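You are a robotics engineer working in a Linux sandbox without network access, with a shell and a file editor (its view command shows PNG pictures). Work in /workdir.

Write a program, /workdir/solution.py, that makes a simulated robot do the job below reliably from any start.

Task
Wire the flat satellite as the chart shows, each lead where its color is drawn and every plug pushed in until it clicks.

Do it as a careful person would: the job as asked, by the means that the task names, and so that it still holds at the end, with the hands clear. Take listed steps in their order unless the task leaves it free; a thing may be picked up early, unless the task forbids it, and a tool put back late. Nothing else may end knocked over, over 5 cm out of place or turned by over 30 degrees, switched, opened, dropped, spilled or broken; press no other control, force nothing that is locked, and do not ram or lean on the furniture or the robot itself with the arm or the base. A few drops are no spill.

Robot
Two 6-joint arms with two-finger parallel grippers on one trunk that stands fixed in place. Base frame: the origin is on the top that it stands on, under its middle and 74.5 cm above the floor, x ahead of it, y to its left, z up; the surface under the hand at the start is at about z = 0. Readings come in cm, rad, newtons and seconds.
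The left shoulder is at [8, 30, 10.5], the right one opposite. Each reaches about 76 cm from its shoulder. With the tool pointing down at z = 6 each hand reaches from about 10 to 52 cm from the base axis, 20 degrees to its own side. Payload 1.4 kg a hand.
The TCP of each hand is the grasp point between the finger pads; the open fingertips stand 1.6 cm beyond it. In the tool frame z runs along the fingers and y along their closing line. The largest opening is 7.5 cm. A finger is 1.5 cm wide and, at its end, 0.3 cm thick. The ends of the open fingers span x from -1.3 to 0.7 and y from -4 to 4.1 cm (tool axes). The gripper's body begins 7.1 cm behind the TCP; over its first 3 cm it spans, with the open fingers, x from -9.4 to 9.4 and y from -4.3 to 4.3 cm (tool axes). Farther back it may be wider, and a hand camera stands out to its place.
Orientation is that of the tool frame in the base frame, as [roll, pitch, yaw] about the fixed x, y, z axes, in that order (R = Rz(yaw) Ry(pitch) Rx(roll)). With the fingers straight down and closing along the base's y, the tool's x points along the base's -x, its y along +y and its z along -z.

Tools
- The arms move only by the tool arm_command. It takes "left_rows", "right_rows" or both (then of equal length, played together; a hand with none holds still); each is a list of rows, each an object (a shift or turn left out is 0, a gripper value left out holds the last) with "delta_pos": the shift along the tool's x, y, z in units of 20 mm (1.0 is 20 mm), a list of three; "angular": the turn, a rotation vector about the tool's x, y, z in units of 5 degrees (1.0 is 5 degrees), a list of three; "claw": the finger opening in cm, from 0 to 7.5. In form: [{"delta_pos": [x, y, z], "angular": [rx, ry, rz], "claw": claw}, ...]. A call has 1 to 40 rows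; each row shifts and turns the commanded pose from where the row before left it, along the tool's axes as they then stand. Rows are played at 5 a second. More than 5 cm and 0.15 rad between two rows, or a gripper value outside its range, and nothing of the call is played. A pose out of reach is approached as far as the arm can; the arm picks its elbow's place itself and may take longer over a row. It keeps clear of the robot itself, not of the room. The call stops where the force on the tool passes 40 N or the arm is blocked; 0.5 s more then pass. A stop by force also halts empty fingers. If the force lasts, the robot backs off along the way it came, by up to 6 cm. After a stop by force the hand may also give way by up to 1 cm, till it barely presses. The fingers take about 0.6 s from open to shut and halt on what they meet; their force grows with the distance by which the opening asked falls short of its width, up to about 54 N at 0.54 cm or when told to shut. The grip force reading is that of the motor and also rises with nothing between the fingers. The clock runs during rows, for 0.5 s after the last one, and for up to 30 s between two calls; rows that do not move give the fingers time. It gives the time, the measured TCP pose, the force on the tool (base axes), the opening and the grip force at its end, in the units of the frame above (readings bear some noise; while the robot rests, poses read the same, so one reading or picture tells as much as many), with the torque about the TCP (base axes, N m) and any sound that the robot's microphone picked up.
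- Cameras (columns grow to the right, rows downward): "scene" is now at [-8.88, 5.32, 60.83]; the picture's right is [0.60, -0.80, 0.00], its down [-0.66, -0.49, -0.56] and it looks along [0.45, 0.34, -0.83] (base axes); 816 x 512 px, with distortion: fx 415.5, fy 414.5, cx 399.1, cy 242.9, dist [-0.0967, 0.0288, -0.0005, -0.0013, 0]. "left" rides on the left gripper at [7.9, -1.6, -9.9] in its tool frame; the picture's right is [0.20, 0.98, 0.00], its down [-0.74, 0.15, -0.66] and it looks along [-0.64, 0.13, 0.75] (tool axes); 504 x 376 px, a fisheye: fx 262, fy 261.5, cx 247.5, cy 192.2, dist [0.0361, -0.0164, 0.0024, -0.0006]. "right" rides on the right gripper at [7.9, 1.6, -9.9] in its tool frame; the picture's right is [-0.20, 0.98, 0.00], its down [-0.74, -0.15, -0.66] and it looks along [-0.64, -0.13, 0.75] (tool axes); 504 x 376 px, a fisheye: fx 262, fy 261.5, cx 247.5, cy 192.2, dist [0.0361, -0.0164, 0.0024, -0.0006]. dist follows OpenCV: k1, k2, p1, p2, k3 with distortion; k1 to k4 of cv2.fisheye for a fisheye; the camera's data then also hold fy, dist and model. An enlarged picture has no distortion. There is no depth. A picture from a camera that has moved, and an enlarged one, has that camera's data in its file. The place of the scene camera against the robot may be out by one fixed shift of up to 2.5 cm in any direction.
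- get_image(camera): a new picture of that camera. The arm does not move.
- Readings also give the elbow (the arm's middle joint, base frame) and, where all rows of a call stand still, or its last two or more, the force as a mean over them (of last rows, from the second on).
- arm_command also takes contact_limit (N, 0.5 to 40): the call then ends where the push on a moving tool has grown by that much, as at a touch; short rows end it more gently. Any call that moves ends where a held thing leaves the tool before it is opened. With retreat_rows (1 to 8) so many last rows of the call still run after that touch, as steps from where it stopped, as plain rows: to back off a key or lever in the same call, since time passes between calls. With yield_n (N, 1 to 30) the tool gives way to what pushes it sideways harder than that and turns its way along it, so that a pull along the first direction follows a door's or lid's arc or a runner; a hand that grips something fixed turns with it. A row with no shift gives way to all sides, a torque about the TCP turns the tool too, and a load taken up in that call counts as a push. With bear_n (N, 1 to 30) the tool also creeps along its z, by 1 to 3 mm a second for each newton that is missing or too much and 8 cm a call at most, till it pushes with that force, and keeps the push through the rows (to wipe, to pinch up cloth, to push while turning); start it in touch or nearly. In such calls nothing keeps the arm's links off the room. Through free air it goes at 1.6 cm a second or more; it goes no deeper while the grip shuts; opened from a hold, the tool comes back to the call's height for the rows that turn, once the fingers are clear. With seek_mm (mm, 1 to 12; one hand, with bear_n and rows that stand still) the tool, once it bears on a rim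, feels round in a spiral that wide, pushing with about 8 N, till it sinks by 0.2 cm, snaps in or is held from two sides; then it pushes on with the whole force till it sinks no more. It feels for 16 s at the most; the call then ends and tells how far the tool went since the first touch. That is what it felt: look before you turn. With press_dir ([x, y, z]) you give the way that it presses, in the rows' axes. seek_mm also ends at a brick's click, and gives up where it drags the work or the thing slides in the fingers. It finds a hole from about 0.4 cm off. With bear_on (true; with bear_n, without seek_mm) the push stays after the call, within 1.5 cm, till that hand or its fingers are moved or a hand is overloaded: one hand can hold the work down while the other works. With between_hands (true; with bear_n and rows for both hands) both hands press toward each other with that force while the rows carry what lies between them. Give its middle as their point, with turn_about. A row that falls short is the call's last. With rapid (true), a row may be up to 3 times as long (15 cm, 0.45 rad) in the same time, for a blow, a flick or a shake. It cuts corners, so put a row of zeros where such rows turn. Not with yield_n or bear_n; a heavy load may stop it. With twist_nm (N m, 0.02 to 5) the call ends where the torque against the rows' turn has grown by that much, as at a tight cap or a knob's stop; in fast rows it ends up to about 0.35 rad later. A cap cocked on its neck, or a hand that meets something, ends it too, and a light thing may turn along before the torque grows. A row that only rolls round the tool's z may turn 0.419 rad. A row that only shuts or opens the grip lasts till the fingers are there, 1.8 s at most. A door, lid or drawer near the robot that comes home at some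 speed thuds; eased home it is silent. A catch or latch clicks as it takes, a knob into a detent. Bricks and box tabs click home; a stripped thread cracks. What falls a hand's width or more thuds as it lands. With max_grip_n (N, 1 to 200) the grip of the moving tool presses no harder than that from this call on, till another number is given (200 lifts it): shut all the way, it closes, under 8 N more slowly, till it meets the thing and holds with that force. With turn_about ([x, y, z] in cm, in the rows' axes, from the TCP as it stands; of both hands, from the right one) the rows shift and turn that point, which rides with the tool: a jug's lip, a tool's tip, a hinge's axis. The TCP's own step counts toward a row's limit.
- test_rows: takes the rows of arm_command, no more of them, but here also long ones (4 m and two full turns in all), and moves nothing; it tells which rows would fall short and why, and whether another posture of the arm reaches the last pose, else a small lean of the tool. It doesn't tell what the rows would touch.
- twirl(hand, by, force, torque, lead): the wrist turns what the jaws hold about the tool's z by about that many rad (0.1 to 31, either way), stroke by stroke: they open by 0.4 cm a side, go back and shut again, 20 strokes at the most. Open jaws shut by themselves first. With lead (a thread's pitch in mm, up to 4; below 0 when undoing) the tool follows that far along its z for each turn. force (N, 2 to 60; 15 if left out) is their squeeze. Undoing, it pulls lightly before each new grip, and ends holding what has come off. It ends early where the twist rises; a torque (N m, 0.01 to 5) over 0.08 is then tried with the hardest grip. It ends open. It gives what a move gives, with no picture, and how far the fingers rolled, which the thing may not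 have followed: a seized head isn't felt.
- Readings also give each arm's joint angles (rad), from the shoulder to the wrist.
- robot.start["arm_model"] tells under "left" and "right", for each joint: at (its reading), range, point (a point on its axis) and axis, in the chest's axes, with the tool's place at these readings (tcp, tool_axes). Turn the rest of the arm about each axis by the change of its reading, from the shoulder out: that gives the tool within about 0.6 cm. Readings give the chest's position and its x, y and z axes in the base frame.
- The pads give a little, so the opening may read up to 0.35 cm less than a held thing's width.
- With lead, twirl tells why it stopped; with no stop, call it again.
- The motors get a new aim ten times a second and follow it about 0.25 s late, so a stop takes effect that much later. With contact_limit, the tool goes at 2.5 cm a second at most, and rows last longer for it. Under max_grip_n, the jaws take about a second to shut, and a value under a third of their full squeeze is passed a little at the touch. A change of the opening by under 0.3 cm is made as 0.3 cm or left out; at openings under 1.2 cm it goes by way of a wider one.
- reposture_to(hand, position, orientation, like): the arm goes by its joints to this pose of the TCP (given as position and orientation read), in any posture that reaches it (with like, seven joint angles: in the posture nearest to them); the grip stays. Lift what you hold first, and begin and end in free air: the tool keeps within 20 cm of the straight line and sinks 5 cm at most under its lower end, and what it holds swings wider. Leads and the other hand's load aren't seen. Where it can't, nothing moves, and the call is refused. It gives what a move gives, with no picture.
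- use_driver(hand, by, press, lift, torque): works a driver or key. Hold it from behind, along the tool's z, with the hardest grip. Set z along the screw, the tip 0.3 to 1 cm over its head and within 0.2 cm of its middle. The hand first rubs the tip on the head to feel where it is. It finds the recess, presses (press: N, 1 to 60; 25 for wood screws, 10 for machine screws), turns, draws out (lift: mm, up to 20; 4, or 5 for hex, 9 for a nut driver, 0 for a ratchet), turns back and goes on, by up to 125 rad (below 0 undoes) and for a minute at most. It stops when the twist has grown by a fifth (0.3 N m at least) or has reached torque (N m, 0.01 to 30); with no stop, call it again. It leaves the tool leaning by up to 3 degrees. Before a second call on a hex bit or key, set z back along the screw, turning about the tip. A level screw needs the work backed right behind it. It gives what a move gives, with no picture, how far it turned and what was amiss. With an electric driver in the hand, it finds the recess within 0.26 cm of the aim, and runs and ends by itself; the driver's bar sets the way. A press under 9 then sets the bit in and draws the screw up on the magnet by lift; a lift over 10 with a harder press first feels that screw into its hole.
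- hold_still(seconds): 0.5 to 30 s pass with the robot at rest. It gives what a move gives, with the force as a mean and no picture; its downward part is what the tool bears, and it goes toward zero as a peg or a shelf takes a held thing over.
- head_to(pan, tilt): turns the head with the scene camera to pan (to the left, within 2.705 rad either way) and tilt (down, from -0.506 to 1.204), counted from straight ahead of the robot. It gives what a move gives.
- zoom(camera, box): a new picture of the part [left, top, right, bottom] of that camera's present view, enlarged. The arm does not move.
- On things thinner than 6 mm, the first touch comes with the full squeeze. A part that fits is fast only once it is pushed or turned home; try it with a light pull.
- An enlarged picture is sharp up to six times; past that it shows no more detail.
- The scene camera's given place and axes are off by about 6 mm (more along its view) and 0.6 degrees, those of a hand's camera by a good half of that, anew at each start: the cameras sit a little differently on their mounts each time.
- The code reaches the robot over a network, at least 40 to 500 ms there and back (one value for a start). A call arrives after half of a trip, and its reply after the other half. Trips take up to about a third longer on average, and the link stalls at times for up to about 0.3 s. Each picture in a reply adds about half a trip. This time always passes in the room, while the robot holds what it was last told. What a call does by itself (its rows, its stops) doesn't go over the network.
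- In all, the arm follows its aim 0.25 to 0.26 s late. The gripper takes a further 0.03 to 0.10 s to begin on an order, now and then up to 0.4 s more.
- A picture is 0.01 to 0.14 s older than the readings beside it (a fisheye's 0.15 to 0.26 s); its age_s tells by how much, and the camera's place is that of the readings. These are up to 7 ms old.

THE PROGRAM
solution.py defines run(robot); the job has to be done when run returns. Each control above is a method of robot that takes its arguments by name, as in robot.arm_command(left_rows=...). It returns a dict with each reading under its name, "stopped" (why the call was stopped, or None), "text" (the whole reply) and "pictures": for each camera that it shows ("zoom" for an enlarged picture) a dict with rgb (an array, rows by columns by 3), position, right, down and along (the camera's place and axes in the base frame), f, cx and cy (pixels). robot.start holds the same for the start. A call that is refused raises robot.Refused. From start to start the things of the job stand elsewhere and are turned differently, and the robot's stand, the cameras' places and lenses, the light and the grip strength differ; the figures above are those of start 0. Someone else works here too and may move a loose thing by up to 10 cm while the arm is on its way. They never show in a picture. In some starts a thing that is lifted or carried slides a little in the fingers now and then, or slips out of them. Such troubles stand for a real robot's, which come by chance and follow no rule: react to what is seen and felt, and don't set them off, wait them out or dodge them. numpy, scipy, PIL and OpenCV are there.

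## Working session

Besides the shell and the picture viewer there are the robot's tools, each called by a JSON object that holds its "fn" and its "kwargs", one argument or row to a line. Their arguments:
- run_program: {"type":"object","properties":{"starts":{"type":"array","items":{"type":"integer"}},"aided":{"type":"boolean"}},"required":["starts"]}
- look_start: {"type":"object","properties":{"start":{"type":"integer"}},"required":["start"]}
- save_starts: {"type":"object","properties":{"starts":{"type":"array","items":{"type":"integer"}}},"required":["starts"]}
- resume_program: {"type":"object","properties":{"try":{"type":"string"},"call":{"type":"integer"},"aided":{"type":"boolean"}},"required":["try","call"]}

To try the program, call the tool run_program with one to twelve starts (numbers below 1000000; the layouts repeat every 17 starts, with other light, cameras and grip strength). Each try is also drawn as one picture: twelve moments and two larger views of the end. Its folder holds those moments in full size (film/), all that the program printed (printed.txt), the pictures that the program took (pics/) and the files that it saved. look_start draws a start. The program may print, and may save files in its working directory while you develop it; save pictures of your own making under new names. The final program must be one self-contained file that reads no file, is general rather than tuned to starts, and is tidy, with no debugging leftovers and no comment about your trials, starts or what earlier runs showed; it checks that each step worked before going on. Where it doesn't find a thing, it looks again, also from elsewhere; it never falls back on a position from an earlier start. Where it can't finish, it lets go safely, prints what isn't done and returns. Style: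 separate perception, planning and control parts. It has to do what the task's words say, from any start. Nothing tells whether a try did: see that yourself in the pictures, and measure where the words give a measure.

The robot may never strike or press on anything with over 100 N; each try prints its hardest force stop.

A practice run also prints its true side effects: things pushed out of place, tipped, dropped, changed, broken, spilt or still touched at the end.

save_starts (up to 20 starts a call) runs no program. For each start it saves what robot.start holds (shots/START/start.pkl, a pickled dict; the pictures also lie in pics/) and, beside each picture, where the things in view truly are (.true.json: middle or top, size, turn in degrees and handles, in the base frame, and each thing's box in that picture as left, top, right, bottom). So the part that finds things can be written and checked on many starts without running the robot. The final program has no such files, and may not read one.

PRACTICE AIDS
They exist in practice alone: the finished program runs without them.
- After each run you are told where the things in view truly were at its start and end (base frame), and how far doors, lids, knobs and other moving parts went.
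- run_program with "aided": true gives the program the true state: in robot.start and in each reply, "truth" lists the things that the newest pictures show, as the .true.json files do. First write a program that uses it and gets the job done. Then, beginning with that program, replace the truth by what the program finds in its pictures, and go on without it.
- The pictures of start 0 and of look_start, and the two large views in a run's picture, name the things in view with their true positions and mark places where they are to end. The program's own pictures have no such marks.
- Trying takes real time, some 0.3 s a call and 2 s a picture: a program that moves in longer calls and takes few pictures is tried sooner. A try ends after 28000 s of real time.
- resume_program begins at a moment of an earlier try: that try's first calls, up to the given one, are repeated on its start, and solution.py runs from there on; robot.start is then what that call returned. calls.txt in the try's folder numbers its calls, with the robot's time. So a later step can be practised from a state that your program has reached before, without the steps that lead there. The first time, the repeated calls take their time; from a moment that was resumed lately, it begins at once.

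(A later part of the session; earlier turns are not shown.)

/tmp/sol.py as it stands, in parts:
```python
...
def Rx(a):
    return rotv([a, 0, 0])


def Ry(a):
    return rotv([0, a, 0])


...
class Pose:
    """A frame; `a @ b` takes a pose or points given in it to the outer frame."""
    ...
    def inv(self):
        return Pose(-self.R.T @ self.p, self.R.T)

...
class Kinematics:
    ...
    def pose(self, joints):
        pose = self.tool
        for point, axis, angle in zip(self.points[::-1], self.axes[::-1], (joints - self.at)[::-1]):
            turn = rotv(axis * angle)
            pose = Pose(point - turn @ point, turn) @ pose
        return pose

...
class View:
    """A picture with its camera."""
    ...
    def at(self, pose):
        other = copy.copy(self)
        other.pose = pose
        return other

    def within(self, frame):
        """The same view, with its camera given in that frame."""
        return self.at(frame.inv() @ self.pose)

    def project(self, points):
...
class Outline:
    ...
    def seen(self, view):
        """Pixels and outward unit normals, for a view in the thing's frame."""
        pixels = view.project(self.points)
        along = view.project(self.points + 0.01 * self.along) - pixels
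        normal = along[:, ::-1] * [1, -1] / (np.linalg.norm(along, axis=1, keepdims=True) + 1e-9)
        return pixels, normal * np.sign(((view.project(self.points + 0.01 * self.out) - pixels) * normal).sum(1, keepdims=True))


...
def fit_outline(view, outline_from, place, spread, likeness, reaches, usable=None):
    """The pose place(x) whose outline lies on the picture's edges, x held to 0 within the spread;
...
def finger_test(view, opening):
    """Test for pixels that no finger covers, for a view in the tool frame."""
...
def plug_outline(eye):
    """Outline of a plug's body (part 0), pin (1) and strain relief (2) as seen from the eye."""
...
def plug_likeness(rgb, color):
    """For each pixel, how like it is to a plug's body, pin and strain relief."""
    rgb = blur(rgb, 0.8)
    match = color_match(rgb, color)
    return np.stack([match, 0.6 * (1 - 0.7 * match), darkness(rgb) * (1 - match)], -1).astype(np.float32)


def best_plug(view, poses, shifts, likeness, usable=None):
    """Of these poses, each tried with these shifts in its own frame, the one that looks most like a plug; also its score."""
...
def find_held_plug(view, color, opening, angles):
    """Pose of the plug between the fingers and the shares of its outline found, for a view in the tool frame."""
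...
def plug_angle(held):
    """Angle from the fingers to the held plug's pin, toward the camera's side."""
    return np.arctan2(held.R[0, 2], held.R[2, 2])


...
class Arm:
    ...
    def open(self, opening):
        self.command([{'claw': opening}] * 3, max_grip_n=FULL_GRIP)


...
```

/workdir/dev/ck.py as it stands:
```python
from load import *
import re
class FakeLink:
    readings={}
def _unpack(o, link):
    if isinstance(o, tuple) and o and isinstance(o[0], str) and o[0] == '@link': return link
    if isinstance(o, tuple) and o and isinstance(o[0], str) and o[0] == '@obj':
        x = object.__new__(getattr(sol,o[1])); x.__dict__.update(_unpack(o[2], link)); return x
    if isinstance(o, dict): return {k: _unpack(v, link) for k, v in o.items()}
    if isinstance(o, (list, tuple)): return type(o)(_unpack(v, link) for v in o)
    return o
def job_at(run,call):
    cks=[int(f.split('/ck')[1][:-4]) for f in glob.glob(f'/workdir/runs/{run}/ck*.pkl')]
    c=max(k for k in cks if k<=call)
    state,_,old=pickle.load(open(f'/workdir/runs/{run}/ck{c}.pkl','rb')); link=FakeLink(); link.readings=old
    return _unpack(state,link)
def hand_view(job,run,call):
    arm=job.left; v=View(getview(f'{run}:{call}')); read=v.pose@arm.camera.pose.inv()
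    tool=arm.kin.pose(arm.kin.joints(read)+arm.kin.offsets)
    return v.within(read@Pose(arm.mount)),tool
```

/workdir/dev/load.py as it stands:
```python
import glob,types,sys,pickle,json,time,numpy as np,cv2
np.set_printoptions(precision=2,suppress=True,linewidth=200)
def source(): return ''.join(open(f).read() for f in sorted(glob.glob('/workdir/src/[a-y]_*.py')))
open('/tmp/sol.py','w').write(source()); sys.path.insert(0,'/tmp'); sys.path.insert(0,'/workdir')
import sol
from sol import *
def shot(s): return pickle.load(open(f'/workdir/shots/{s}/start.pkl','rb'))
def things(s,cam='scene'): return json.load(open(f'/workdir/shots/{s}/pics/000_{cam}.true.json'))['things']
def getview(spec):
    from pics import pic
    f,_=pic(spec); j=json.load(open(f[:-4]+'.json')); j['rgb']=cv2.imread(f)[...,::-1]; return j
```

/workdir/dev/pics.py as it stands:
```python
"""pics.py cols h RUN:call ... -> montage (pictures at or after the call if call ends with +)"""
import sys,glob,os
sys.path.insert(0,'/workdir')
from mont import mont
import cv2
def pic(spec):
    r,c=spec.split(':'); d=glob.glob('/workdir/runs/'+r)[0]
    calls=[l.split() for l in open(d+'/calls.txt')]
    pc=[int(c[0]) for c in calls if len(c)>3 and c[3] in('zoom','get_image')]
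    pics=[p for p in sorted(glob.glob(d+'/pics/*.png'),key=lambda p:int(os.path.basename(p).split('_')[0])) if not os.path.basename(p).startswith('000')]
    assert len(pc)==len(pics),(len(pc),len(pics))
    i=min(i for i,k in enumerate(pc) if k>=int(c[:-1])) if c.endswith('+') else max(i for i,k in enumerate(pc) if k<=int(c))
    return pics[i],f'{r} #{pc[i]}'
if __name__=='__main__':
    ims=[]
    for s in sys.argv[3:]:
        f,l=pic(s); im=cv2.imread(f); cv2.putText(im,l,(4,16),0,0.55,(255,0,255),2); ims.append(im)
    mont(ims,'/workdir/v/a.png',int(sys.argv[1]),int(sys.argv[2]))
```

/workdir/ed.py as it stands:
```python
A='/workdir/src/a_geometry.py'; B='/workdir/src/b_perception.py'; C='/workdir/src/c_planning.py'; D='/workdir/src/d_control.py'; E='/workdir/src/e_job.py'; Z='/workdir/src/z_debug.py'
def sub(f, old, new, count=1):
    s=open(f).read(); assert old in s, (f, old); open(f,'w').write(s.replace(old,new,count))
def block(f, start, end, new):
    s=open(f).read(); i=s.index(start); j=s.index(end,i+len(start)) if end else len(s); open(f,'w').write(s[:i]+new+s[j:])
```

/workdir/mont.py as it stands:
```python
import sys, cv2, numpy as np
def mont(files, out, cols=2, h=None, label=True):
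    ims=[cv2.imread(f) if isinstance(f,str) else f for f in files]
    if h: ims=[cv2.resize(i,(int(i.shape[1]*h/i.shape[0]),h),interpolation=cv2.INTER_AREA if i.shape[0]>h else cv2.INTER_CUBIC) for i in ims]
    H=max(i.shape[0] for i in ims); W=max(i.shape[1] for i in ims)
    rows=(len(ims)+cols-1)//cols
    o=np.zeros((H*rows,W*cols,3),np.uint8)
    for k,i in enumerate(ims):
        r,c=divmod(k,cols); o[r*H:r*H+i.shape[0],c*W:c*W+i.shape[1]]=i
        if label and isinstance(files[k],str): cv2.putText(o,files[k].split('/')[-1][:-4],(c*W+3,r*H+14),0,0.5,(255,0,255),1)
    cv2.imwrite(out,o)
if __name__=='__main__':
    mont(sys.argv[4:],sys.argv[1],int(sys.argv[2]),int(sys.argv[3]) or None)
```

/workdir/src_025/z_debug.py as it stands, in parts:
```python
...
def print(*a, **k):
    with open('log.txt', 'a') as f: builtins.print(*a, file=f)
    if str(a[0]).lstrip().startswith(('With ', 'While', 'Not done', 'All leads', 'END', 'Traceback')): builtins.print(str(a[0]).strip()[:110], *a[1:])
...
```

```bash
cd /workdir && awk '/#158 held/{f=1} f{print} /#200/{if(f) exit}' runs/025_start6/log.txt | grep -v -E "offsets|sight" | cut -c1-200 | head -34; python3 dev/pics.py 4 376 025_start4:431 025_start4:434 025_start7:484+ 025_start9:71+
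```

```text
268s #158 held [0.07 0.06 2.06] th 30.8 [1.   0.54 1.  ] w 1.34 at [35.99 14.75  7.07] tilt 1 TRUE [35.0, 15.2, 7.0] yaw -203 tilt 0
271s #159 aim [ 0.01  0.02 -0.01]
271s #159 before push  TRUE [35.0, 15.3, 6.2] yaw -203 tilt 1
272s #160  push [ 0.04 -0.01  0.  ] F [0.7, 1.4, 1.4] 0.0 
274s #161  push [ 0.02  0.06 -0.17] F [-0.9, 1.3, 4.1] 2.0 
276s #162  push [-0.    0.12 -0.33] F [0.3, 0.0, 5.6] 5.0 
278s #163  push [-0.07  0.1  -0.55] F [1.5, -0.2, 9.5] 8.0 
280s #164  push [-0.09  0.15 -0.71] F [0.7, 0.2, 15.3] 12.0 
   #165 ['stopped in row 5 (left hand): the force on the tool passed its limit at 40 N (the readings are from after the stop); the commanded pose is now the measured one']
With the yellow lead: the left arm stopped in row 5 (left hand): the force on the tool passed its limit at 40 N (the readings are from after the stop); the commanded pose is now the measured one.
283s #166 lay [30.45 44.82  4.11] 147.0187770150053
   heard pop
294s #171 ========= yellow ['RADIO POWER'] real 862
297s #173 hand sees yellow [31.97 45.71  0.71] yaw -173 s0.32 TRUE [31.1, 46.0, 0.8] yaw 6 tilt 90; 
297s #173 grasp left (True, -0.2, 0, 0, 0) [31.97 45.71  0.71]
300s #175 hand sees yellow [31.87 45.62  1.02] yaw -174 s0.60 TRUE [31.1, 46.0, 0.8] yaw 6 tilt 90; 
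302s #177 refine [31.94 45.74  1.07] d [0.07 0.12 0.05] yaw -174 rise 8 [1.   0.24 1.  ]  TRUE [31.1, 46.0, 0.8] yaw 6 tilt 90
306s #179 down err [0.15 0.07 0.27] held [ 0.93 -0.07  1.24] th 86 F [4.5, 1.6, 7.0]
310s #181 wall (0.5, 18.2, 1.5707963267948966, 0.62)
314s #183 held [ 0.82 -0.01  1.55] th 85.0 [1.   0.59 0.8 ] w 1.34 at [24.74 40.96  6.78] tilt 56 TRUE [23.7, 41.0, 7.0] yaw -169 tilt 52
321s #187  tip err [ 0.02  0.63 -0.42] lag [ 0.1 -0.2 -0.7  1.1 -2.9  0.3] w 1.41
323s #188  tip err [0.08 0.65 0.18] lag [ 0.3 -0.5 -0.3  1.2 -4.8 -0.2] w 1.44
   #189 ['stopped in row 5 (left hand): the held thing left the tool; the commanded pose is now the measured one']
With the yellow lead: the left arm stopped in row 5 (left hand): the held thing left the tool; the commanded pose is now the measured one.
328s #191 ========= yellow ['RADIO POWER'] real 960
331s #193 hand sees yellow [29.87 41.57  0.57] yaw -143 s0.51 TRUE [28.9, 41.8, 0.8] yaw 29 tilt 91; 
331s #193 grasp left (True, -0.2, 0, 0, 0) [29.87 41.57  0.57]
334s #195 hand sees yellow [29.72 41.53  0.88] yaw -144 s0.50 TRUE [28.9, 41.8, 0.8] yaw 29 tilt 91; 
336s #197 refine [29.72 41.47  0.96] d [ 0.   -0.06  0.08] yaw -144 rise 7 [0.98 0.65 1.  ]  TRUE [28.9, 41.8, 0.8] yaw 29 tilt 91
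340s #199 down err [0.1  0.14 0.04] held [ 0.99 -0.05  1.02] th 86 F [5.4, 3.3, 7.1]
343s #201 wall (-3.5, 18.2, 1.5707963267948966, 0.62)
347s #203 held [ 0.95 -0.06  1.33] th 84.5 [1.   0.55 0.2 ] w 1.34 at [20.91 40.78  6.69] tilt 57 TRUE [19.9, 40.9, 6.9] yaw -196 tilt 52
354s #207  tip err [ 0.02  0.63 -0.29] lag [ 0.1  0.1 -0.7  1.5 -1.7  0.2] w 1.41
356s #208  tip err [0.08 0.73 0.16] lag [ 0.2  0.2 -0.6  2.2 -3.8  0.2] w 1.44
```

View /workdir/v/a.png

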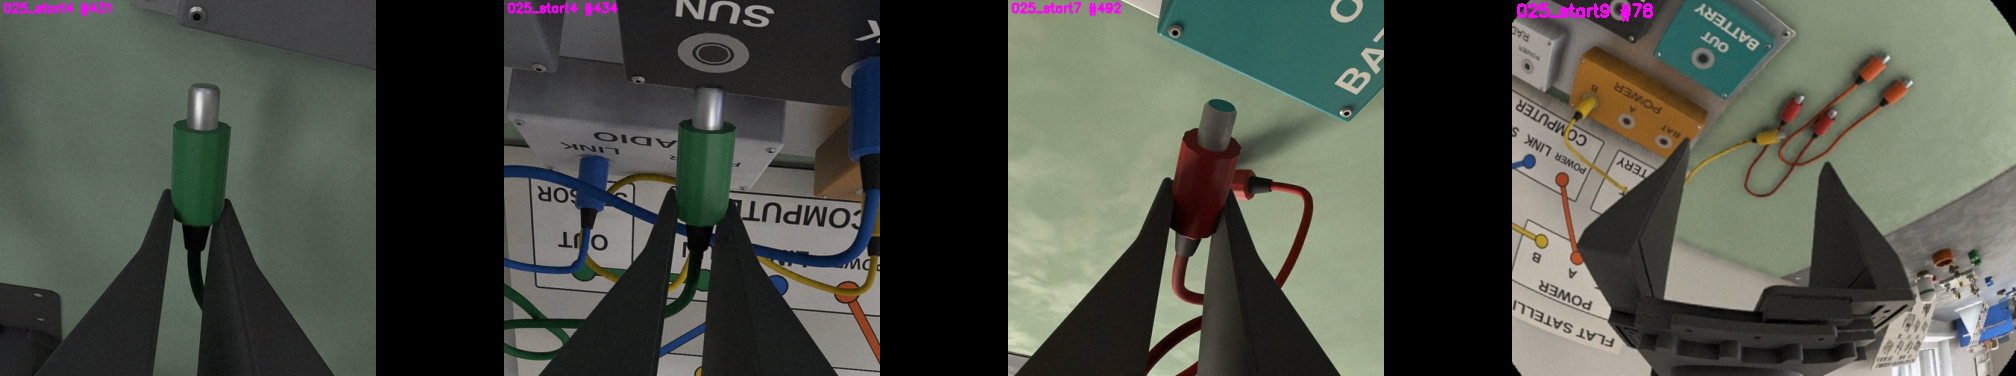

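```bash
cd /workdir && awk '/#39[0-9] ====/{f=1} f{print} /#46[0-9]/{if(f) exit}' runs/025_start14/log.txt | grep -v -E "offsets|sight|push" | cut -c1-200 | head -34; echo; awk '/#390 ====/{f=1} f{print} /#418/{if(f) exit}' runs/025_start9/log.txt | grep -v -E "offsets|sight|push" | cut -c1-200 | head -34;  grep -B4 -A3 "RAISED #481" runs/025_start16/log.txt | cut -c1-200; python3 dev/pics.py 4 376 025_start14:402 025_start14:405 025_start14:408+ 025_start14:425 025_start9:396 025_start9:399 025_start9:406 025_start9:411
```

```text
665s #395 ========= green ['COMPUTER SUN'] real 2195
667s #397 hand sees green [16.3   1.39  0.79] yaw 178 s0.45 TRUE [16.5, 1.9, 1.3] yaw -195 tilt 78; 
667s #397 grasp left (True, 0.15, 0, 0.35, 0.55) [16.3   1.39  0.79]
672s #399 hand sees green [16.79  2.61  0.94] yaw -177 s0.40 TRUE [16.5, 1.9, 1.3] yaw -195 tilt 78; 
680s #401 hand sees green [15.48  1.73 -0.16] yaw -179 s0.50 TRUE [16.5, 1.9, 1.3] yaw -195 tilt 78; 
688s #403 hand sees green [16.03  1.93  0.97] yaw -176 s0.61 TRUE [16.6, 1.6, 1.3] yaw -184 tilt 81; 
690s #405 refine [15.97  2.04  1.27] d [-0.06  0.11  0.3 ] yaw -177 rise -6 [1.   0.16 0.84]  TRUE [16.6, 1.9, 1.3] yaw -189 tilt 81
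   #406 ['stopped in row 4 (left hand): the force on the tool passed its limit at 43 N (the readings are from after the stop); the commanded pose is now the measured one']
With the green lead: the left arm stopped in row 4 (left hand): the force on the tool passed its limit at 43 N (the readings are from after the stop); the commanded pose is now the measured one.
693s #407 ========= green ['COMPUTER SUN'] real 2259
696s #409 hand sees green [16.48  1.41  0.6 ] yaw 180 s0.43 TRUE [16.6, 1.9, 1.3] yaw -188 tilt 83; 
696s #409 grasp left (True, 0.15, 0, 0.35, 0.55) [16.48  1.41  0.6 ]
701s #411 hand sees green [16.57  2.44  1.28] yaw -176 s0.46 TRUE [16.6, 1.9, 1.3] yaw -188 tilt 83; 
709s #413 hand sees green [15.71  1.81  0.12] yaw -178 s0.59 TRUE [16.6, 1.9, 1.3] yaw -188 tilt 83; 
717s #415 hand sees green [16.72  2.51  0.77] yaw -177 s0.53 TRUE [16.6, 1.9, 1.3] yaw -188 tilt 83; 
725s #417 hand sees green [15.82  1.83  0.17] yaw -179 s0.60 TRUE [16.6, 1.9, 1.3] yaw -188 tilt 83; 
732s #419 hand sees green [16.69  2.49  0.84] yaw -177 s0.55 TRUE [16.6, 1.9, 1.3] yaw -188 tilt 83; 
With the green lead: the green plug is not where it was seen.
735s #420 ========= green ['COMPUTER SUN'] real 2334
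744s #426 standing [-0.04 -0.02 -0.  ] 1.36 [-1.0, 0.2, 1.6]
746s #427 pull [-0.06 -0.09  0.05] [-0.1, 3.5, -4.0] 
748s #428 pull [-0.05 -0.13  0.1 ] [0.0, 2.1, -6.5] 
   RAISED #429 green plug [23.4, 6.0, 5.0]
749s #429 pull [-0.02 -0.15  0.16] [-0.3, 2.1, -9.4] 
   RAISED #430 green plug [23.4, 6.0, 5.1]
751s #430 pull [ 0.   -0.18  0.35] [-0.4, 2.7, -12.2] 
   heard pop
753s #431 pull [ 2.07 -3.22  4.47] [0.6, 0.4, -0.1] pop
755s #432 draw out [23.3   6.14  5.02] [6.2  8.2  0.74] 148.96902673401405
766s #435 look [16.32  4.66 19.63] [('r', [26.2, 46.3, 0.8], -170.0, 90), ('r', [26.7, 42.5, 0.8], -173.0, 90), ('g', [13.3, 7.1, 1.2], 8.0, 69), ('g', [16.4, 4.3, 18.2], -236.0, 7)]
768s #437 yaw SENSOR OUT -35.0
770s #440 held [0.   0.01 1.45] th 17.8 [1.   0.16 1.  ] w 1.36 at [22.88  5.77  7.72] tilt 1 TRUE [22.8, 5.6, 7.7] yaw -205 tilt 0
773s #443 held [0.01 0.   1.48] th 17.6 [1.   0.25 1.  ] w 1.36 at [23.17  5.87  6.89] tilt 1 TRUE [23.2, 5.8, 6.9] yaw -204 tilt 1
776s #444 aim [ 0.08 -0.11  0.  ]

704s #390 ========= green ['COMPUTER SUN'] real 2252
707s #392 hand sees green [19.09 -2.92  0.72] yaw -158 s0.41 TRUE [18.2, -2.7, 1.0] yaw -147 tilt 78; 
707s #392 grasp left (True, -0.2, 0, 0, 0) [19.09 -2.92  0.72]
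712s #394 hand sees green [19.54 -2.53  0.46] yaw -147 s0.45 TRUE [18.4, -2.6, 0.8] yaw -147 tilt 90; 
715s #396 refine [19.08 -2.53  0.56] d [-0.46  0.    0.1 ] yaw -145 rise 1 [1.   0.28 1.  ]  TRUE [18.0, -2.6, 0.8] yaw -145 tilt 90
723s #401 down err [ 0.17 -0.28  0.36] held [0.82 0.34 1.18] th 91 F [3.2, -2.5, 11.5]
   #402 ['stopped in row 1 (left hand): the force on the tool passed its limit at 40 N (the readings are from after the stop); the commanded pose is now the measured one']
With the green lead: the left arm stopped in row 1 (left hand): the force on the tool passed its limit at 40 N (the readings are from after the stop); the commanded pose is now the measured one.
727s #404 ========= green ['COMPUTER SUN'] real 2315
732s #406 hand sees green [17.81 -3.63  0.62] yaw -158 s0.51 TRUE [16.9, -3.3, 1.1] yaw -131 tilt 73; 
732s #406 grasp left (True, -0.2, 0, 0, 0) [17.81 -3.63  0.62]
737s #408 hand sees green [17.98 -3.29  0.94] yaw -148 s0.46 TRUE [16.9, -3.3, 1.1] yaw -131 tilt 73; 
739s #410 refine [18.05 -3.1   1.02] d [0.07 0.19 0.09] yaw -146 rise -8 [0.98 0.26 1.  ]  TRUE [16.9, -3.1, 1.0] yaw -136 tilt 77
746s #414 down err [ 0.46 -0.37  1.01] held [0.77 0.64 2.13] th 71 F [3.0, -1.0, 18.0]
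With the green lead: the fingers missed the plug.
753s #418 ========= green ['COMPUTER SUN'] real 2386
1000s #478  push [-0.11  0.01 -0.7 ] F [1.5, 0.9, 13.8] 12.0 
1002s #479  push [-0.17  0.01 -0.89] F [0.2, 1.0, 16.4] 16.0 
1004s #480  push [-0.26  0.01 -1.16] F [-0.5, 0.4, 18.8] 20.0 snap
The red plug clicked into POWER BAT.
   RAISED #481 red plug [40.0, 35.0, 5.1]
1011s #483 ========= red ['BATTERY OUT'] real 2916
1014s #485 sight 17 [-0.1   0.1  -0.18] [0.25 0.19 0.09]
1014s #485 hand sees red [33.11 42.93  0.64] yaw 167 s0.22 TRUE [33.4, 42.6, 0.9] yaw -201 tilt 82; 
```

View /workdir/v/a.png

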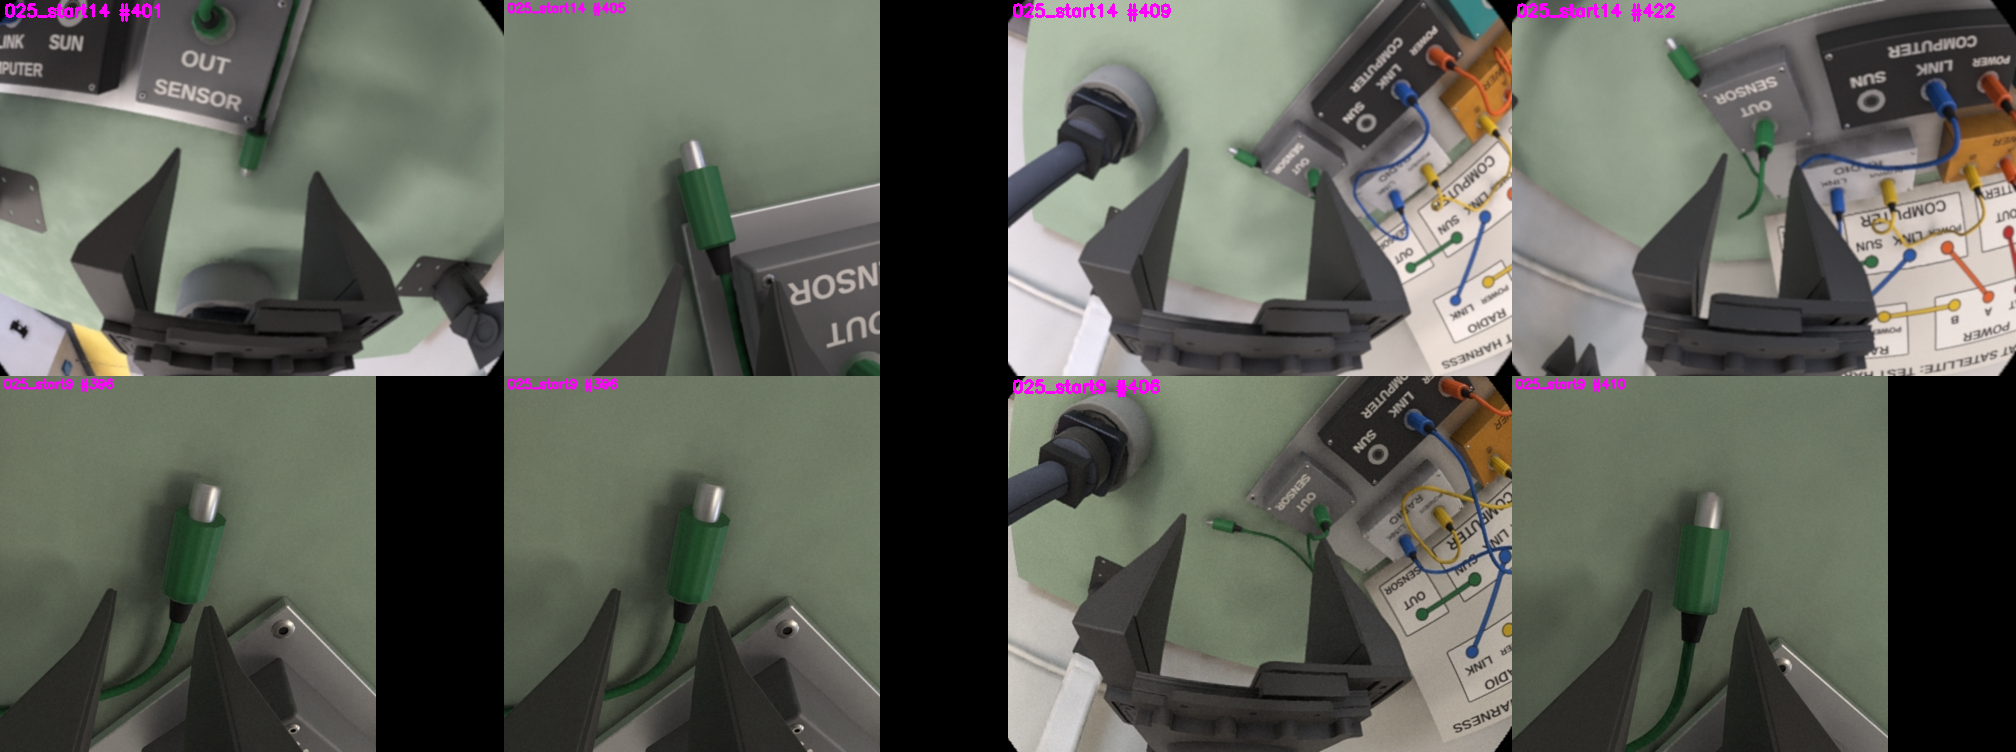

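```bash
cd /workdir && cat > dev/tails.py <<'E'
import re,glob,sys,ast
import numpy as np
np.set_printoptions(precision=0,suppress=True)
def nums(s): return np.array([float(x) for x in re.findall(r'-?\d+\.?\d*',s)])
for d in sorted(glob.glob('/workdir/runs/'+sys.argv[1])):
    L=open(d+'/log.txt').read().split('\n'); cur=None; B=None; first=False
    for l in L:
        if ' offsets ' in l and B is None or ' offsets ' in l and '#2' in l: B=nums(l.split(']')[1])[:2]
        if '=====' in l:
            color=l.split()[3]; two=l.count("'")==4
            if two: cur=dict(c=color,s='')
        if cur is None: continue
        if ' grasp ' in l and two: cur['s']=' from %s'%(nums(l.split(')')[1])[:2]-B)
        if 'draw out' in l and two: n=nums(l.split('draw out')[1]); cur['s']+=' aim %s %.0f'%(n[3:5]-B,n[6])
        if ' look ' in l and two:
            h=nums(l.split('look')[1].split(']')[0]); ps=[p for p in ast.literal_eval('['+l.split('] [',1)[1]) if p[0]==color[0] and p[1][2]<10]
            cur['s']+=' hand %s'%(h[:2]-B)+(' tail %s z%.1f yaw %.0f'%(np.array(ps[0][1][:2])-B,ps[0][1][2],ps[0][2]) if ps else '')
        if ' wall ' in l and two: cur['s']+=' W%s'%nums(l.split('wall')[1])[:2]
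        if 'clicked' in l and two: cur['s']+=' '+l.split('into ')[1]
        if ' sees ' in l and not two and 'TRUE' in l:
            t=nums(l.split('TRUE')[1].split(';')[0]); print(d.split('start')[1].rjust(2),color[:3],cur['s'],'=> %s z%.1f yaw %.0f'%(t[:2]-B,t[2],t[3])); cur=None
E
python3 dev/tails.py '025_*' | sort -k2,2 -s | cut -c1-190
```

```text
 0 blu  from [  1. -32.] aim [-12. -14.] 115 hand [ -7. -22.] tail [-12. -12.] z1.2 yaw -163 W[  0. -17.] RADIO LINK. => [ -9. -17.] z0.9 yaw -157
12 blu  from [-11. -24.] aim [-12. -14.] 115 hand [ -8. -22.] tail [-17. -15.] z0.8 yaw -55 W[ -4. -17.] RADIO LINK. => [ -9. -19.] z0.8 yaw -174
13 blu  from [  7. -25.] aim [-13. -13.] 115 hand [ -9. -22.] tail [-11. -19.] z1.2 yaw -168 W[  0. -17.] RADIO LINK. => [  5. -19.] z1.0 yaw -114
14 blu  from [  1. -38.] aim [  5. -29.] -165 hand [ 15. -22.] tail [  6. -32.] z1.2 yaw -122 W[  0. -17.] RADIO LINK. => [ -6. -18.] z1.5 yaw -161
15 blu  from [-16. -29.] aim [-11. -11.] 115 hand [ -8. -20.] tail [-13. -14.] z0.9 yaw -89 W[ -4. -17.] RADIO LINK. => [ -8. -17.] z0.9 yaw -164
16 blu  from [-18. -28.] aim [-12.  -8.] 115 hand [ -8. -17.] tail [-10. -13.] z0.9 yaw -97 W[ -4. -17.] RADIO LINK. => [ -8. -16.] z0.9 yaw -174
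 3 blu  from [-13. -30.] aim [ -4. -24.] -177 hand [  6. -20.] tail [ -3. -27.] z1.2 yaw -99 W[ -4. -17.] RADIO LINK. => [  4. -21.] z0.8 yaw -155
 4 blu  from [-16. -30.] aim [ -8. -24.] 172 hand [  4. -22.] tail [ -5. -25.] z0.9 yaw -125 W[ -4. -17.] RADIO LINK. => [  3. -20.] z0.8 yaw -165
 6 blu  from [-13. -32.] aim [ -7. -24.] 172 hand [  4. -22.] tail [ -6. -25.] z1.0 yaw -120 W[ -4. -17.] RADIO LINK. => [  1. -19.] z0.8 yaw -165
 7 blu  from [-13. -25.] aim [ -0. -27.] -177 hand [ 11. -24.] tail [  2. -30.] z1.0 yaw -104 W[ -4. -17.] RADIO LINK. => [  7. -22.] z0.8 yaw -150
 8 blu  from [  6. -31.] aim [-12. -11.] 115 hand [ -8. -20.] tail [-19. -15.] z0.8 yaw -36 W[  0. -17.] RADIO LINK. => [  4. -19.] z0.8 yaw -157
 9 blu  from [  0. -37.] aim [ -4. -27.] 172 hand [  7. -26.] tail [ -5. -30.] z0.9 yaw -132 W[  0. -17.] RADIO LINK. => [  4. -23.] z0.9 yaw -136
 0 gre  from [ -9. -27.] W[ -4. -17.] SENSOR OUT. => [ -8. -29.] z0.8 yaw -149
12 gre  from [-16. -29.] W[ -4. -17.] SENSOR OUT. => [ -2. -19.] z1.2 yaw -194
13 gre  from [-13. -28.] W[ -4. -17.] SENSOR OUT. => [ -4. -20.] z0.7 yaw -159
14 gre  from [-14. -19.] W[ -4. -17.] SENSOR OUT. => [ -7. -18.] z1.3 yaw -195
16 gre  from [-16. -18.] W[ -4. -17.] SENSOR OUT. => [ -8. -17.] z0.9 yaw -187
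 3 gre  from [-16. -16.] W[ -4. -17.] SENSOR OUT. => [  3. -18.] z2.0 yaw -203
 4 gre  from [ -3. -25.] W[ -4. -17.] SENSOR OUT. => [ -1. -31.] z0.8 yaw -131
 6 gre  from [-16. -14.] W[ -4. -17.] SENSOR OUT. => [ -1. -19.] z1.2 yaw -200
 7 gre  from [-16. -11.] W[ -4. -17.] SENSOR OUT. => [ -8. -17.] z0.8 yaw -173
 8 gre  from [-16. -20.] W[ -4. -17.] SENSOR OUT. => [ -7. -23.] z0.9 yaw -167
 9 gre  from [-14. -20.] W[ -4. -17.] SENSOR OUT. => [ -6. -22.] z1.0 yaw -147
 0 ora  from [-8. 32.] aim [ 3. 29.] 160 hand [12. 22.] tail [ 4. 29.] z1.2 yaw 77 W[-4. 18.] POWER A. => [ 8. 24.] z0.9 yaw 28
12 ora  from [-11.  35.] aim [ 1. 26.] 172 hand [11. 23.] tail [ 4. 28.] z1.1 yaw -255 W[-4. 18.] POWER A. => [ 2. 25.] z0.7 yaw -210
13 ora  from [-12.  33.] aim [ 1. 26.] 160 hand [ 9. 20.] tail [ 6. 28.] z0.9 yaw -265 W[-4. 18.] POWER A. => [ 3. 30.] z0.8 yaw -232
14 ora  from [-10.  24.] aim [-4. 26.] 172 hand [ 6. 22.] tail [-5. 31.] z1.2 yaw 77 W[-4. 18.] POWER A. => [ 1. 31.] z0.8 yaw 72
15 ora  from [ 0. 26.] aim [ 0. 26.] 160 hand [10. 20.] tail [ 2. 24.] z1.2 yaw -230 W[-4. 18.] POWER A. => [ 0. 20.] z0.9 yaw -196
16 ora  from [-7. 32.] aim [ 0. 26.] 172 hand [11. 22.] tail [ 3. 30.] z1.0 yaw 67 W[-4. 18.] POWER A. => [ 3. 30.] z1.0 yaw 67
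 3 ora  from [ 2. 36.] aim [ 3. 28.] 160 hand [12. 23.] tail [10. 27.] z1.2 yaw -56 W[ 0. 18.] POWER A. => [18. 23.] z0.8 yaw -65
 4 ora  from [-8. 28.] aim [-2. 26.] -177 hand [ 8. 24.] tail [ 2. 24.] z0.8 yaw -2 W[-4. 18.] POWER A. => [ 4. 20.] z0.7 yaw -18
 6 ora  from [-13.  26.] aim [ 3. 28.] 160 hand [12. 22.] tail [ 4. 28.] z1.2 yaw -261 W[-4. 18.] POWER A. => [ 5. 27.] z1.0 yaw -242
 7 ora  from [-14.  30.] aim [-5. 26.] -177 hand [ 6. 25.] tail [ 0. 30.] z0.9 yaw 40 W[-4. 18.] POWER A. => [ 2. 25.] z1.0 yaw -216
 8 ora  from [ 6. 36.] aim [ 1. 26.] 160 hand [ 9. 20.] tail [ 4. 26.] z1.0 yaw 69 W[ 0. 18.] POWER A. => [ 4. 23.] z0.9 yaw -214
 9 ora  from [-10.  28.] aim [-7. 23.] -177 hand [ 3. 22.] tail [-10.  26.] z1.2 yaw -264 W[-4. 18.] POWER A. => [ 2. 20.] z0.8 yaw -186
12 red  from [ 7. 22.] W[ 0. 18.] POWER BAT. => [13. 22.] z1.4 yaw 67
16 red  from [-8. 23.] W[ 0. 18.] POWER BAT. => [ 5. 23.] z0.9 yaw -201
 9 red  from [-1. 26.] W[ 0. 18.] POWER BAT. => [ 4. 25.] z1.2 yaw -226
 0 yel  from [-15.  38.] aim [ 6. 26.] 160 hand [15. 21.] tail [ 7. 24.] z1.2 yaw 55 W[-4. 18.] POWER B. => [ 8. 21.] z1.3 yaw -218
12 yel  from [ 1. 44.] aim [ 1. 26.] 160 hand [10. 20.] tail [-1. 29.] z1.2 yaw 80 W[ 0. 18.] POWER B. => [ 5. 22.] z1.3 yaw -217
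13 yel  from [ 4. 45.] aim [ 7. 27.] 149 hand [15. 19.] tail [ 6. 25.] z0.9 yaw 51 W[ 8. 18.] POWER B. => [ 8. 21.] z1.4 yaw -218
14 yel  from [-16.  34.] aim [ 5. 26.] 160 hand [15. 21.] tail [10. 26.] z0.9 yaw -44 W[-4. 18.] POWER B. => [12. 27.] z0.8 yaw 72
15 yel  from [ 1. 26.] aim [ 1. 27.] 160 hand [10. 21.] tail [ 2. 29.] z0.8 yaw -5 W[ 8. 18.] POWER B. => [ 6. 23.] z0.8 yaw -58
16 yel  from [ 1. 49.] aim [ 5. 27.] 149 hand [13. 19.] tail [ 7. 28.] z0.9 yaw 80 W[ 0. 18.] POWER B. => [12. 22.] z0.8 yaw -241
 3 yel  from [-4. 44.] aim [11. 27.] 149 hand [18. 19.] tail [13. 25.] z1.2 yaw 62 W[-4. 18.] POWER B. => [11. 21.] z1.2 yaw -214
 4 yel  from [-12.  45.] aim [ 5. 26.] 160 hand [14. 20.] tail [ 5. 26.] z1.2 yaw -265 W[-4. 18.] POWER B. => [ 6. 24.] z1.2 yaw -235
 6 yel  from [ 8. 48.] aim [ 5. 29.] 160 hand [15. 22.] tail [11. 21.] z1.0 yaw -249 W[ 8. 18.] POWER B. => [16. 19.] z1.5 yaw -232
 7 yel  from [-17.  40.] aim [ 7. 25.] 160 hand [17. 20.] tail [ 7. 22.] z1.2 yaw 85 W[-4. 18.] POWER B. => [ 8. 20.] z1.4 yaw -220
 8 yel  from [-12.  40.] aim [ 6. 26.] 149 hand [13. 19.] tail [ 7. 28.] z1.0 yaw 40 W[-4. 18.] POWER B. => [ 7. 28.] z1.0 yaw 40
 9 yel  from [-10.  40.] aim [ 6. 25.] 160 hand [15. 19.] tail [10. 28.] z1.1 yaw -58 W[-4. 18.] POWER B. => [10. 20.] z0.9 yaw -6
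```

```bash
cd /workdir && python3 - <<'E'
from ed import *
block(B,"def find_held_plug(","def resting_on",'''def find_held_plug(view, color, opening, angles):
    """Pose of the plug between the fingers and the shares of its outline found, for a view in the tool frame."""
    likeness, usable = plug_likeness(view.rgb, color), finger_test(view, opening)
    shifts = np.array([(x, 0, z) for x in np.arange(-1.2, 1.21, 0.15) for z in np.arange(-1.5, 2.2, 0.15)])
    angles, fits = np.arange(*angles, 0.08), []
    for some in np.array_split(angles, len(angles) // 7 + 1):
        first, _ = best_plug(view, [Pose([-0.3, 0, 0.7], Ry(angle)) for angle in some], shifts, likeness, usable)
        fits.append(fit_outline(view, plug_outline, lambda x: Pose(first.p + x[:3], Rx(x[3]) @ Ry(x[4]) @ first.R),
                                np.array([0.6, 0.15, 0.6, 0.04, 0.2]), likeness, (0.2, 0.12, 0.07), usable))
    return max(fits, key=lambda fit: fit[1] @ [3, 1, 1])


''')
E
cat > dev/held2.py <<'E'
from ck import *
def nums(s): return [float(x) for x in re.findall(r'-?\d+\.?\d*',s)]
lo,hi=float(sys.argv[2]),float(sys.argv[3]); D=[]
for d in sorted(glob.glob('/workdir/runs/'+sys.argv[1])):
    run=d.split('/')[-1]; prev=''; th0=0; n=0
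    for l in open(d+'/log.txt'):
        if '=====' in l: color=l.split()[3]
        m=re.search(r'#(\d+) held \[(.*?)\] th (\S+) \[(.*?)\] w (\S+) at .*? tilt (\d+) TRUE.*tilt (\d+)',l)
        if m:
            c,th,f,w=int(m[1]),float(m[3]),nums(m[4]),float(m[5]); n+=1
            ang=(0.3,2.1) if ' wall ' in prev else (-0.5,np.radians(th0)+0.3) if 'tip err' in prev or 'RAISED' in prev else np.radians(th0)+np.array([-0.4,0.6])
            if lo<=f[0]<hi and (hi<1 or n%8==0):
                job=job_at(run,c); arm=job.left; v=View(getview(f'{run}:{c}'))
                # zoom view: same position as the hand camera; recover the tool frame from the last plain picture of the arm
                calls=[x.split() for x in open(d+'/calls.txt')]
                mid=np.clip(arm.camera.project([0,0,2.0]),70*arm.camera.size/arm.camera.size[1],arm.camera.size-70*arm.camera.size/arm.camera.size[1])
                if not hasattr(sol,'ZP') or sol.ZP[0]!=run:
                    # a zoom that follows a plain picture without a move
                    k=next(int(a[0]) for a,b in zip(calls[1:],calls) if len(a)>3 and len(b)>3 and a[3]=='zoom' and b[3]=='get_image' and 'left' in ' '.join(b) and f'#{a[0]} held' in open(d+'/log.txt').read())
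                    read=View(getview(f'{run}:{k-1}')).pose@arm.camera.pose.inv()
                    sol.ZP=(run,View(getview(f'{run}:{k}')).within(read@Pose(arm.mount)).pose)
                t=time.time(); h,fo=find_held_plug(v.at(sol.ZP[1]),color,w,ang); t=time.time()-t
                a=np.degrees(plug_angle(h)); D.append(a-th)
                if hi<1 or abs(a-th)>1.5: print(run,c,color,'old th',th,f,'tilt',m[6],'true',m[7],'-> th %.1f'%a,fo,h.p,'%.1fs'%t)
            if f[0]>0.45: th0=th
        prev=l
print(len(D),np.std(D))
E
cd dev && python3 held2.py '025_*' 0 0.8
```

```text
Traceback (most recent call last):
  File "/workdir/dev/held2.py", line 19, in <module>
    k=next(int(a[0]) for a,b in zip(calls[1:],calls) if len(a)>3 and len(b)>3 and a[3]=='zoom' and b[3]=='get_image' and 'left' in ' '.join(b) and f'#{a[0]} held' in open(d+'/log.txt').read())
StopIteration
```

```bash
cd /workdir && sed -n 40,48p runs/025_start0/calls.txt; cd dev; sed -i "s/ and 'left' in ' '.join(b)//" held2.py; python3 held2.py '025_*' 0 0.8
```

```text
40 77.3 s zoom
41 82.3 s arm_command
42 82.7 s get_image
43 83.7 s zoom
44 86.2 s arm_command
45 86.5 s get_image
46 87.5 s zoom
47 90.2 s arm_command
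48 92.1 s arm_command
025_start0 110 yellow old th 32.4 [0.79, 0.56, 0.87] tilt 15 true 13 -> th 33.2 [0.85 0.61 0.9 ] [-0.12  0.1   2.19] 0.2s
025_start12 273 orange old th 102.9 [0.71, 0.78, 0.75] tilt 68 true 65 -> th 102.8 [0.7  0.78 0.75] [0.78 0.08 1.  ] 0.2s
025_start13 441 red old th 83.4 [0.7, 0.51, 1.0] tilt 62 true 58 -> th 80.3 [0.93 0.22 0.88] [0.89 0.11 1.65] 0.2s
025_start13 520 red old th 80.1 [0.63, 0.47, 0.88] tilt 62 true 55 -> th 65.5 [0.85 0.14 1.  ] [0.7  0.11 1.44] 0.2s
025_start14 69 yellow old th 80.9 [0.63, 0.08, 0.02] tilt 56 true 51 -> th 102.4 [0.62 0.12 0.54] [1.19 0.17 1.48] 0.2s
025_start15 119 yellow old th 34.2 [0.62, 0.15, 1.0] tilt 17 true 1 -> th 24.0 [0.65 0.33 1.  ] [0.35 0.07 2.35] 0.1s
025_start15 122 yellow old th 28.5 [0.61, 0.25, 1.0] tilt 11 true 1 -> th 28.7 [0.6  0.2  0.71] [0.45 0.06 2.33] 0.1s
025_start16 46 yellow old th 46.3 [0.78, 0.38, 0.38] tilt 17 true 0 -> th 46.7 [0.79 0.38 0.5 ] [-0.24  0.09  2.56] 0.1s
025_start16 303 orange old th 29.1 [0.75, 0.34, 1.0] tilt 11 true 13 -> th 29.5 [0.75 0.34 1.  ] [-0.16  0.06  2.24] 0.2s
025_start3 31 yellow old th 92.9 [0.77, 0.27, 0.57] tilt 61 true 54 -> th 91.7 [0.86 0.51 0.62] [0.98 0.1  1.01] 0.2s
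025_start3 268 blue old th 87.4 [0.77, 0.67, 1.0] tilt 55 true 53 -> th 85.1 [0.94 0.26 1.  ] [0.81 0.08 1.4 ] 0.1s
025_start3 459 green old th 87.6 [0.76, 0.09, 0.75] tilt 64 true 58 -> th 85.5 [0.83 0.13 0.75] [1.32 0.09 1.76] 0.2s
025_start4 431 green old th 42.7 [0.57, 0.12, 0.2] tilt 26 true 63 -> th 45.1 [0.56 0.09 0.38] [ 1.2  -0.09  1.24] 0.2s
025_start4 434 green old th 50.6 [0.68, 0.08, 0.5] tilt 9 true 38 -> th 57.9 [0.59 0.35 0.62] [ 1.31 -0.07  1.38] 0.1s
025_start4 437 green old th 50.3 [0.73, 0.23, 0.4] tilt 8 true 38 -> th 55.8 [0.78 0.16 0.67] [1.05 0.01 1.7 ] 0.1s
025_start4 452 green old th 51.6 [0.29, 0.35, 0.12] tilt 10 true 93 -> th 51.0 [0.28 0.46 0.24] [ 0.63 -0.03  0.49] 0.1s
025_start4 462 green old th 71.3 [0.43, 0.4, 0.09] tilt 29 true 93 -> th 75.0 [0.33 0.36 0.  ] [ 1.6  -0.09 -0.75] 0.1s
025_start4 473 green old th 70.9 [0.24, 0.39, 0.4] tilt 29 true 93 -> th 70.8 [0.23 0.4  0.4 ] [ 0.81 -0.14  0.53] 0.1s
025_start4 483 green old th 78.0 [0.38, 0.35, 0.4] tilt 36 true 93 -> th 63.6 [0.26 0.39 0.6 ] [ 0.53 -0.11  0.9 ] 0.1s
025_start4 486 green old th 130.2 [0.67, 0.53, 0.0] tilt 113 true 119 -> th 134.0 [0.63 0.53 0.  ] [1.07 0.04 0.49] 0.1s
025_start7 451 red old th 96.0 [0.46, 0.18, 0.12] tilt 72 true 64 -> th 99.5 [0.6  0.13 0.07] [1.63 0.09 0.8 ] 0.2s
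025_start7 482 red old th 54.9 [0.63, 0.11, 0.75] tilt 34 true 59 -> th 82.6 [0.8  0.57 0.62] [0.84 0.04 1.44] 0.2s
025_start7 541 red old th 13.1 [0.68, 0.55, 1.0] tilt 4 true 4 -> th 13.7 [0.69 0.61 1.  ] [0.21 0.06 2.09] 0.2s
025_start7 544 red old th 12.6 [0.74, 0.55, 0.86] tilt 1 true 1 -> th 12.5 [0.74 0.57 1.  ] [0.39 0.03 1.8 ] 0.1s
025_start9 70 yellow old th 39.1 [0.22, 0.23, 0.0] tilt 5 true 75 -> th 100.0 [0.31 0.21 0.09] [1.2  0.16 2.01] 0.2s
025_start9 88 yellow old th 94.5 [0.74, 0.31, 0.0] tilt 60 true 59 -> th 95.2 [0.78 0.24 0.  ] [ 1.22 -0.04  1.33] 0.2s
025_start9 113 yellow old th 29.0 [0.78, 0.08, 0.96] tilt 0 true 1 -> th 29.2 [0.8  0.07 0.96] [0.55 0.06 2.27] 0.1s
025_start9 124 yellow old th 40.6 [0.57, 0.51, 1.0] tilt 11 true 1 -> th 29.3 [0.73 0.26 1.  ] [0.54 0.06 2.29] 0.1s
025_start9 136 yellow old th 29.9 [0.78, 0.33, 0.75] tilt 11 true 12 -> th 29.7 [0.78 0.33 0.73] [0.54 0.05 2.29] 0.1s
29 13.805984191486317
```

```bash
cd /workdir/dev && cat > held3.py <<'E'
from ck import *
from mont import mont
def zoomview(run,c):
    d='/workdir/runs/'+run; job=job_at(run,c); arm=job.left; log=open(d+'/log.txt').read()
    calls=[x.split() for x in open(d+'/calls.txt')]
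    k=next(int(a[0]) for a,b in zip(calls[1:],calls) if len(a)>3 and len(b)>3 and a[3]=='zoom' and b[3]=='get_image' and f'#{a[0]} held' in log)
    read=View(getview(f'{run}:{k-1}')).pose@arm.camera.pose.inv()
    return View(getview(f'{run}:{c}')).at(View(getview(f'{run}:{k}')).within(read@Pose(arm.mount)).pose)
if __name__=='__main__':
  ims=[]
  for s in sys.argv[1:]:
    run,c,color=s.split(':'); v=zoomview(run,int(c))
    h,f=find_held_plug(v,color,1.34,(0.1,2.1)); print(s,h.p,np.degrees(plug_angle(h)),f,v.rgb.shape)
    im=v.rgb.copy(); sv=v.within(h); px,_=plug_outline(sv.pose.p).seen(sv)
    for p in px: cv2.circle(im,tuple(int(a) for a in p),2,(255,0,255),-1)
    ims+= [im[...,::-1].copy(),(plug_likeness(v.rgb,color)*[255,0,255]).astype(np.uint8)[...,::-1].copy()]
  mont(ims,'/workdir/v/a.png',4,376)
E
python3 held3.py 025_start4:431:green 025_start14:69:yellow 025_start15:119:yellow 025_start9:70:yellow 025_start7:451:red 025_start16:46:yellow
```

```text
025_start4:431:green [ 1.22 -0.09  1.42] 55.84346987871121 [0.58 0.23 0.29] (504, 504, 3)
025_start14:69:yellow [1.38 0.19 1.38] 81.08912977599566 [0.68 0.09 0.04] (504, 504, 3)
025_start15:119:yellow [0.65 0.02 2.25] 36.223460959700375 [0.64 0.12 1.  ] (504, 504, 3)
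025_start9:70:yellow [0.88 0.09 1.35] 20.136337822166475 [0.32 0.21 0.  ] (504, 504, 3)
025_start7:451:red [1.53 0.12 0.96] 97.00572351434049 [0.54 0.16 0.15] (504, 504, 3)
025_start16:46:yellow [-0.25  0.09  2.58] 46.95003838687668 [0.82 0.38 0.5 ] (504, 504, 3)
```

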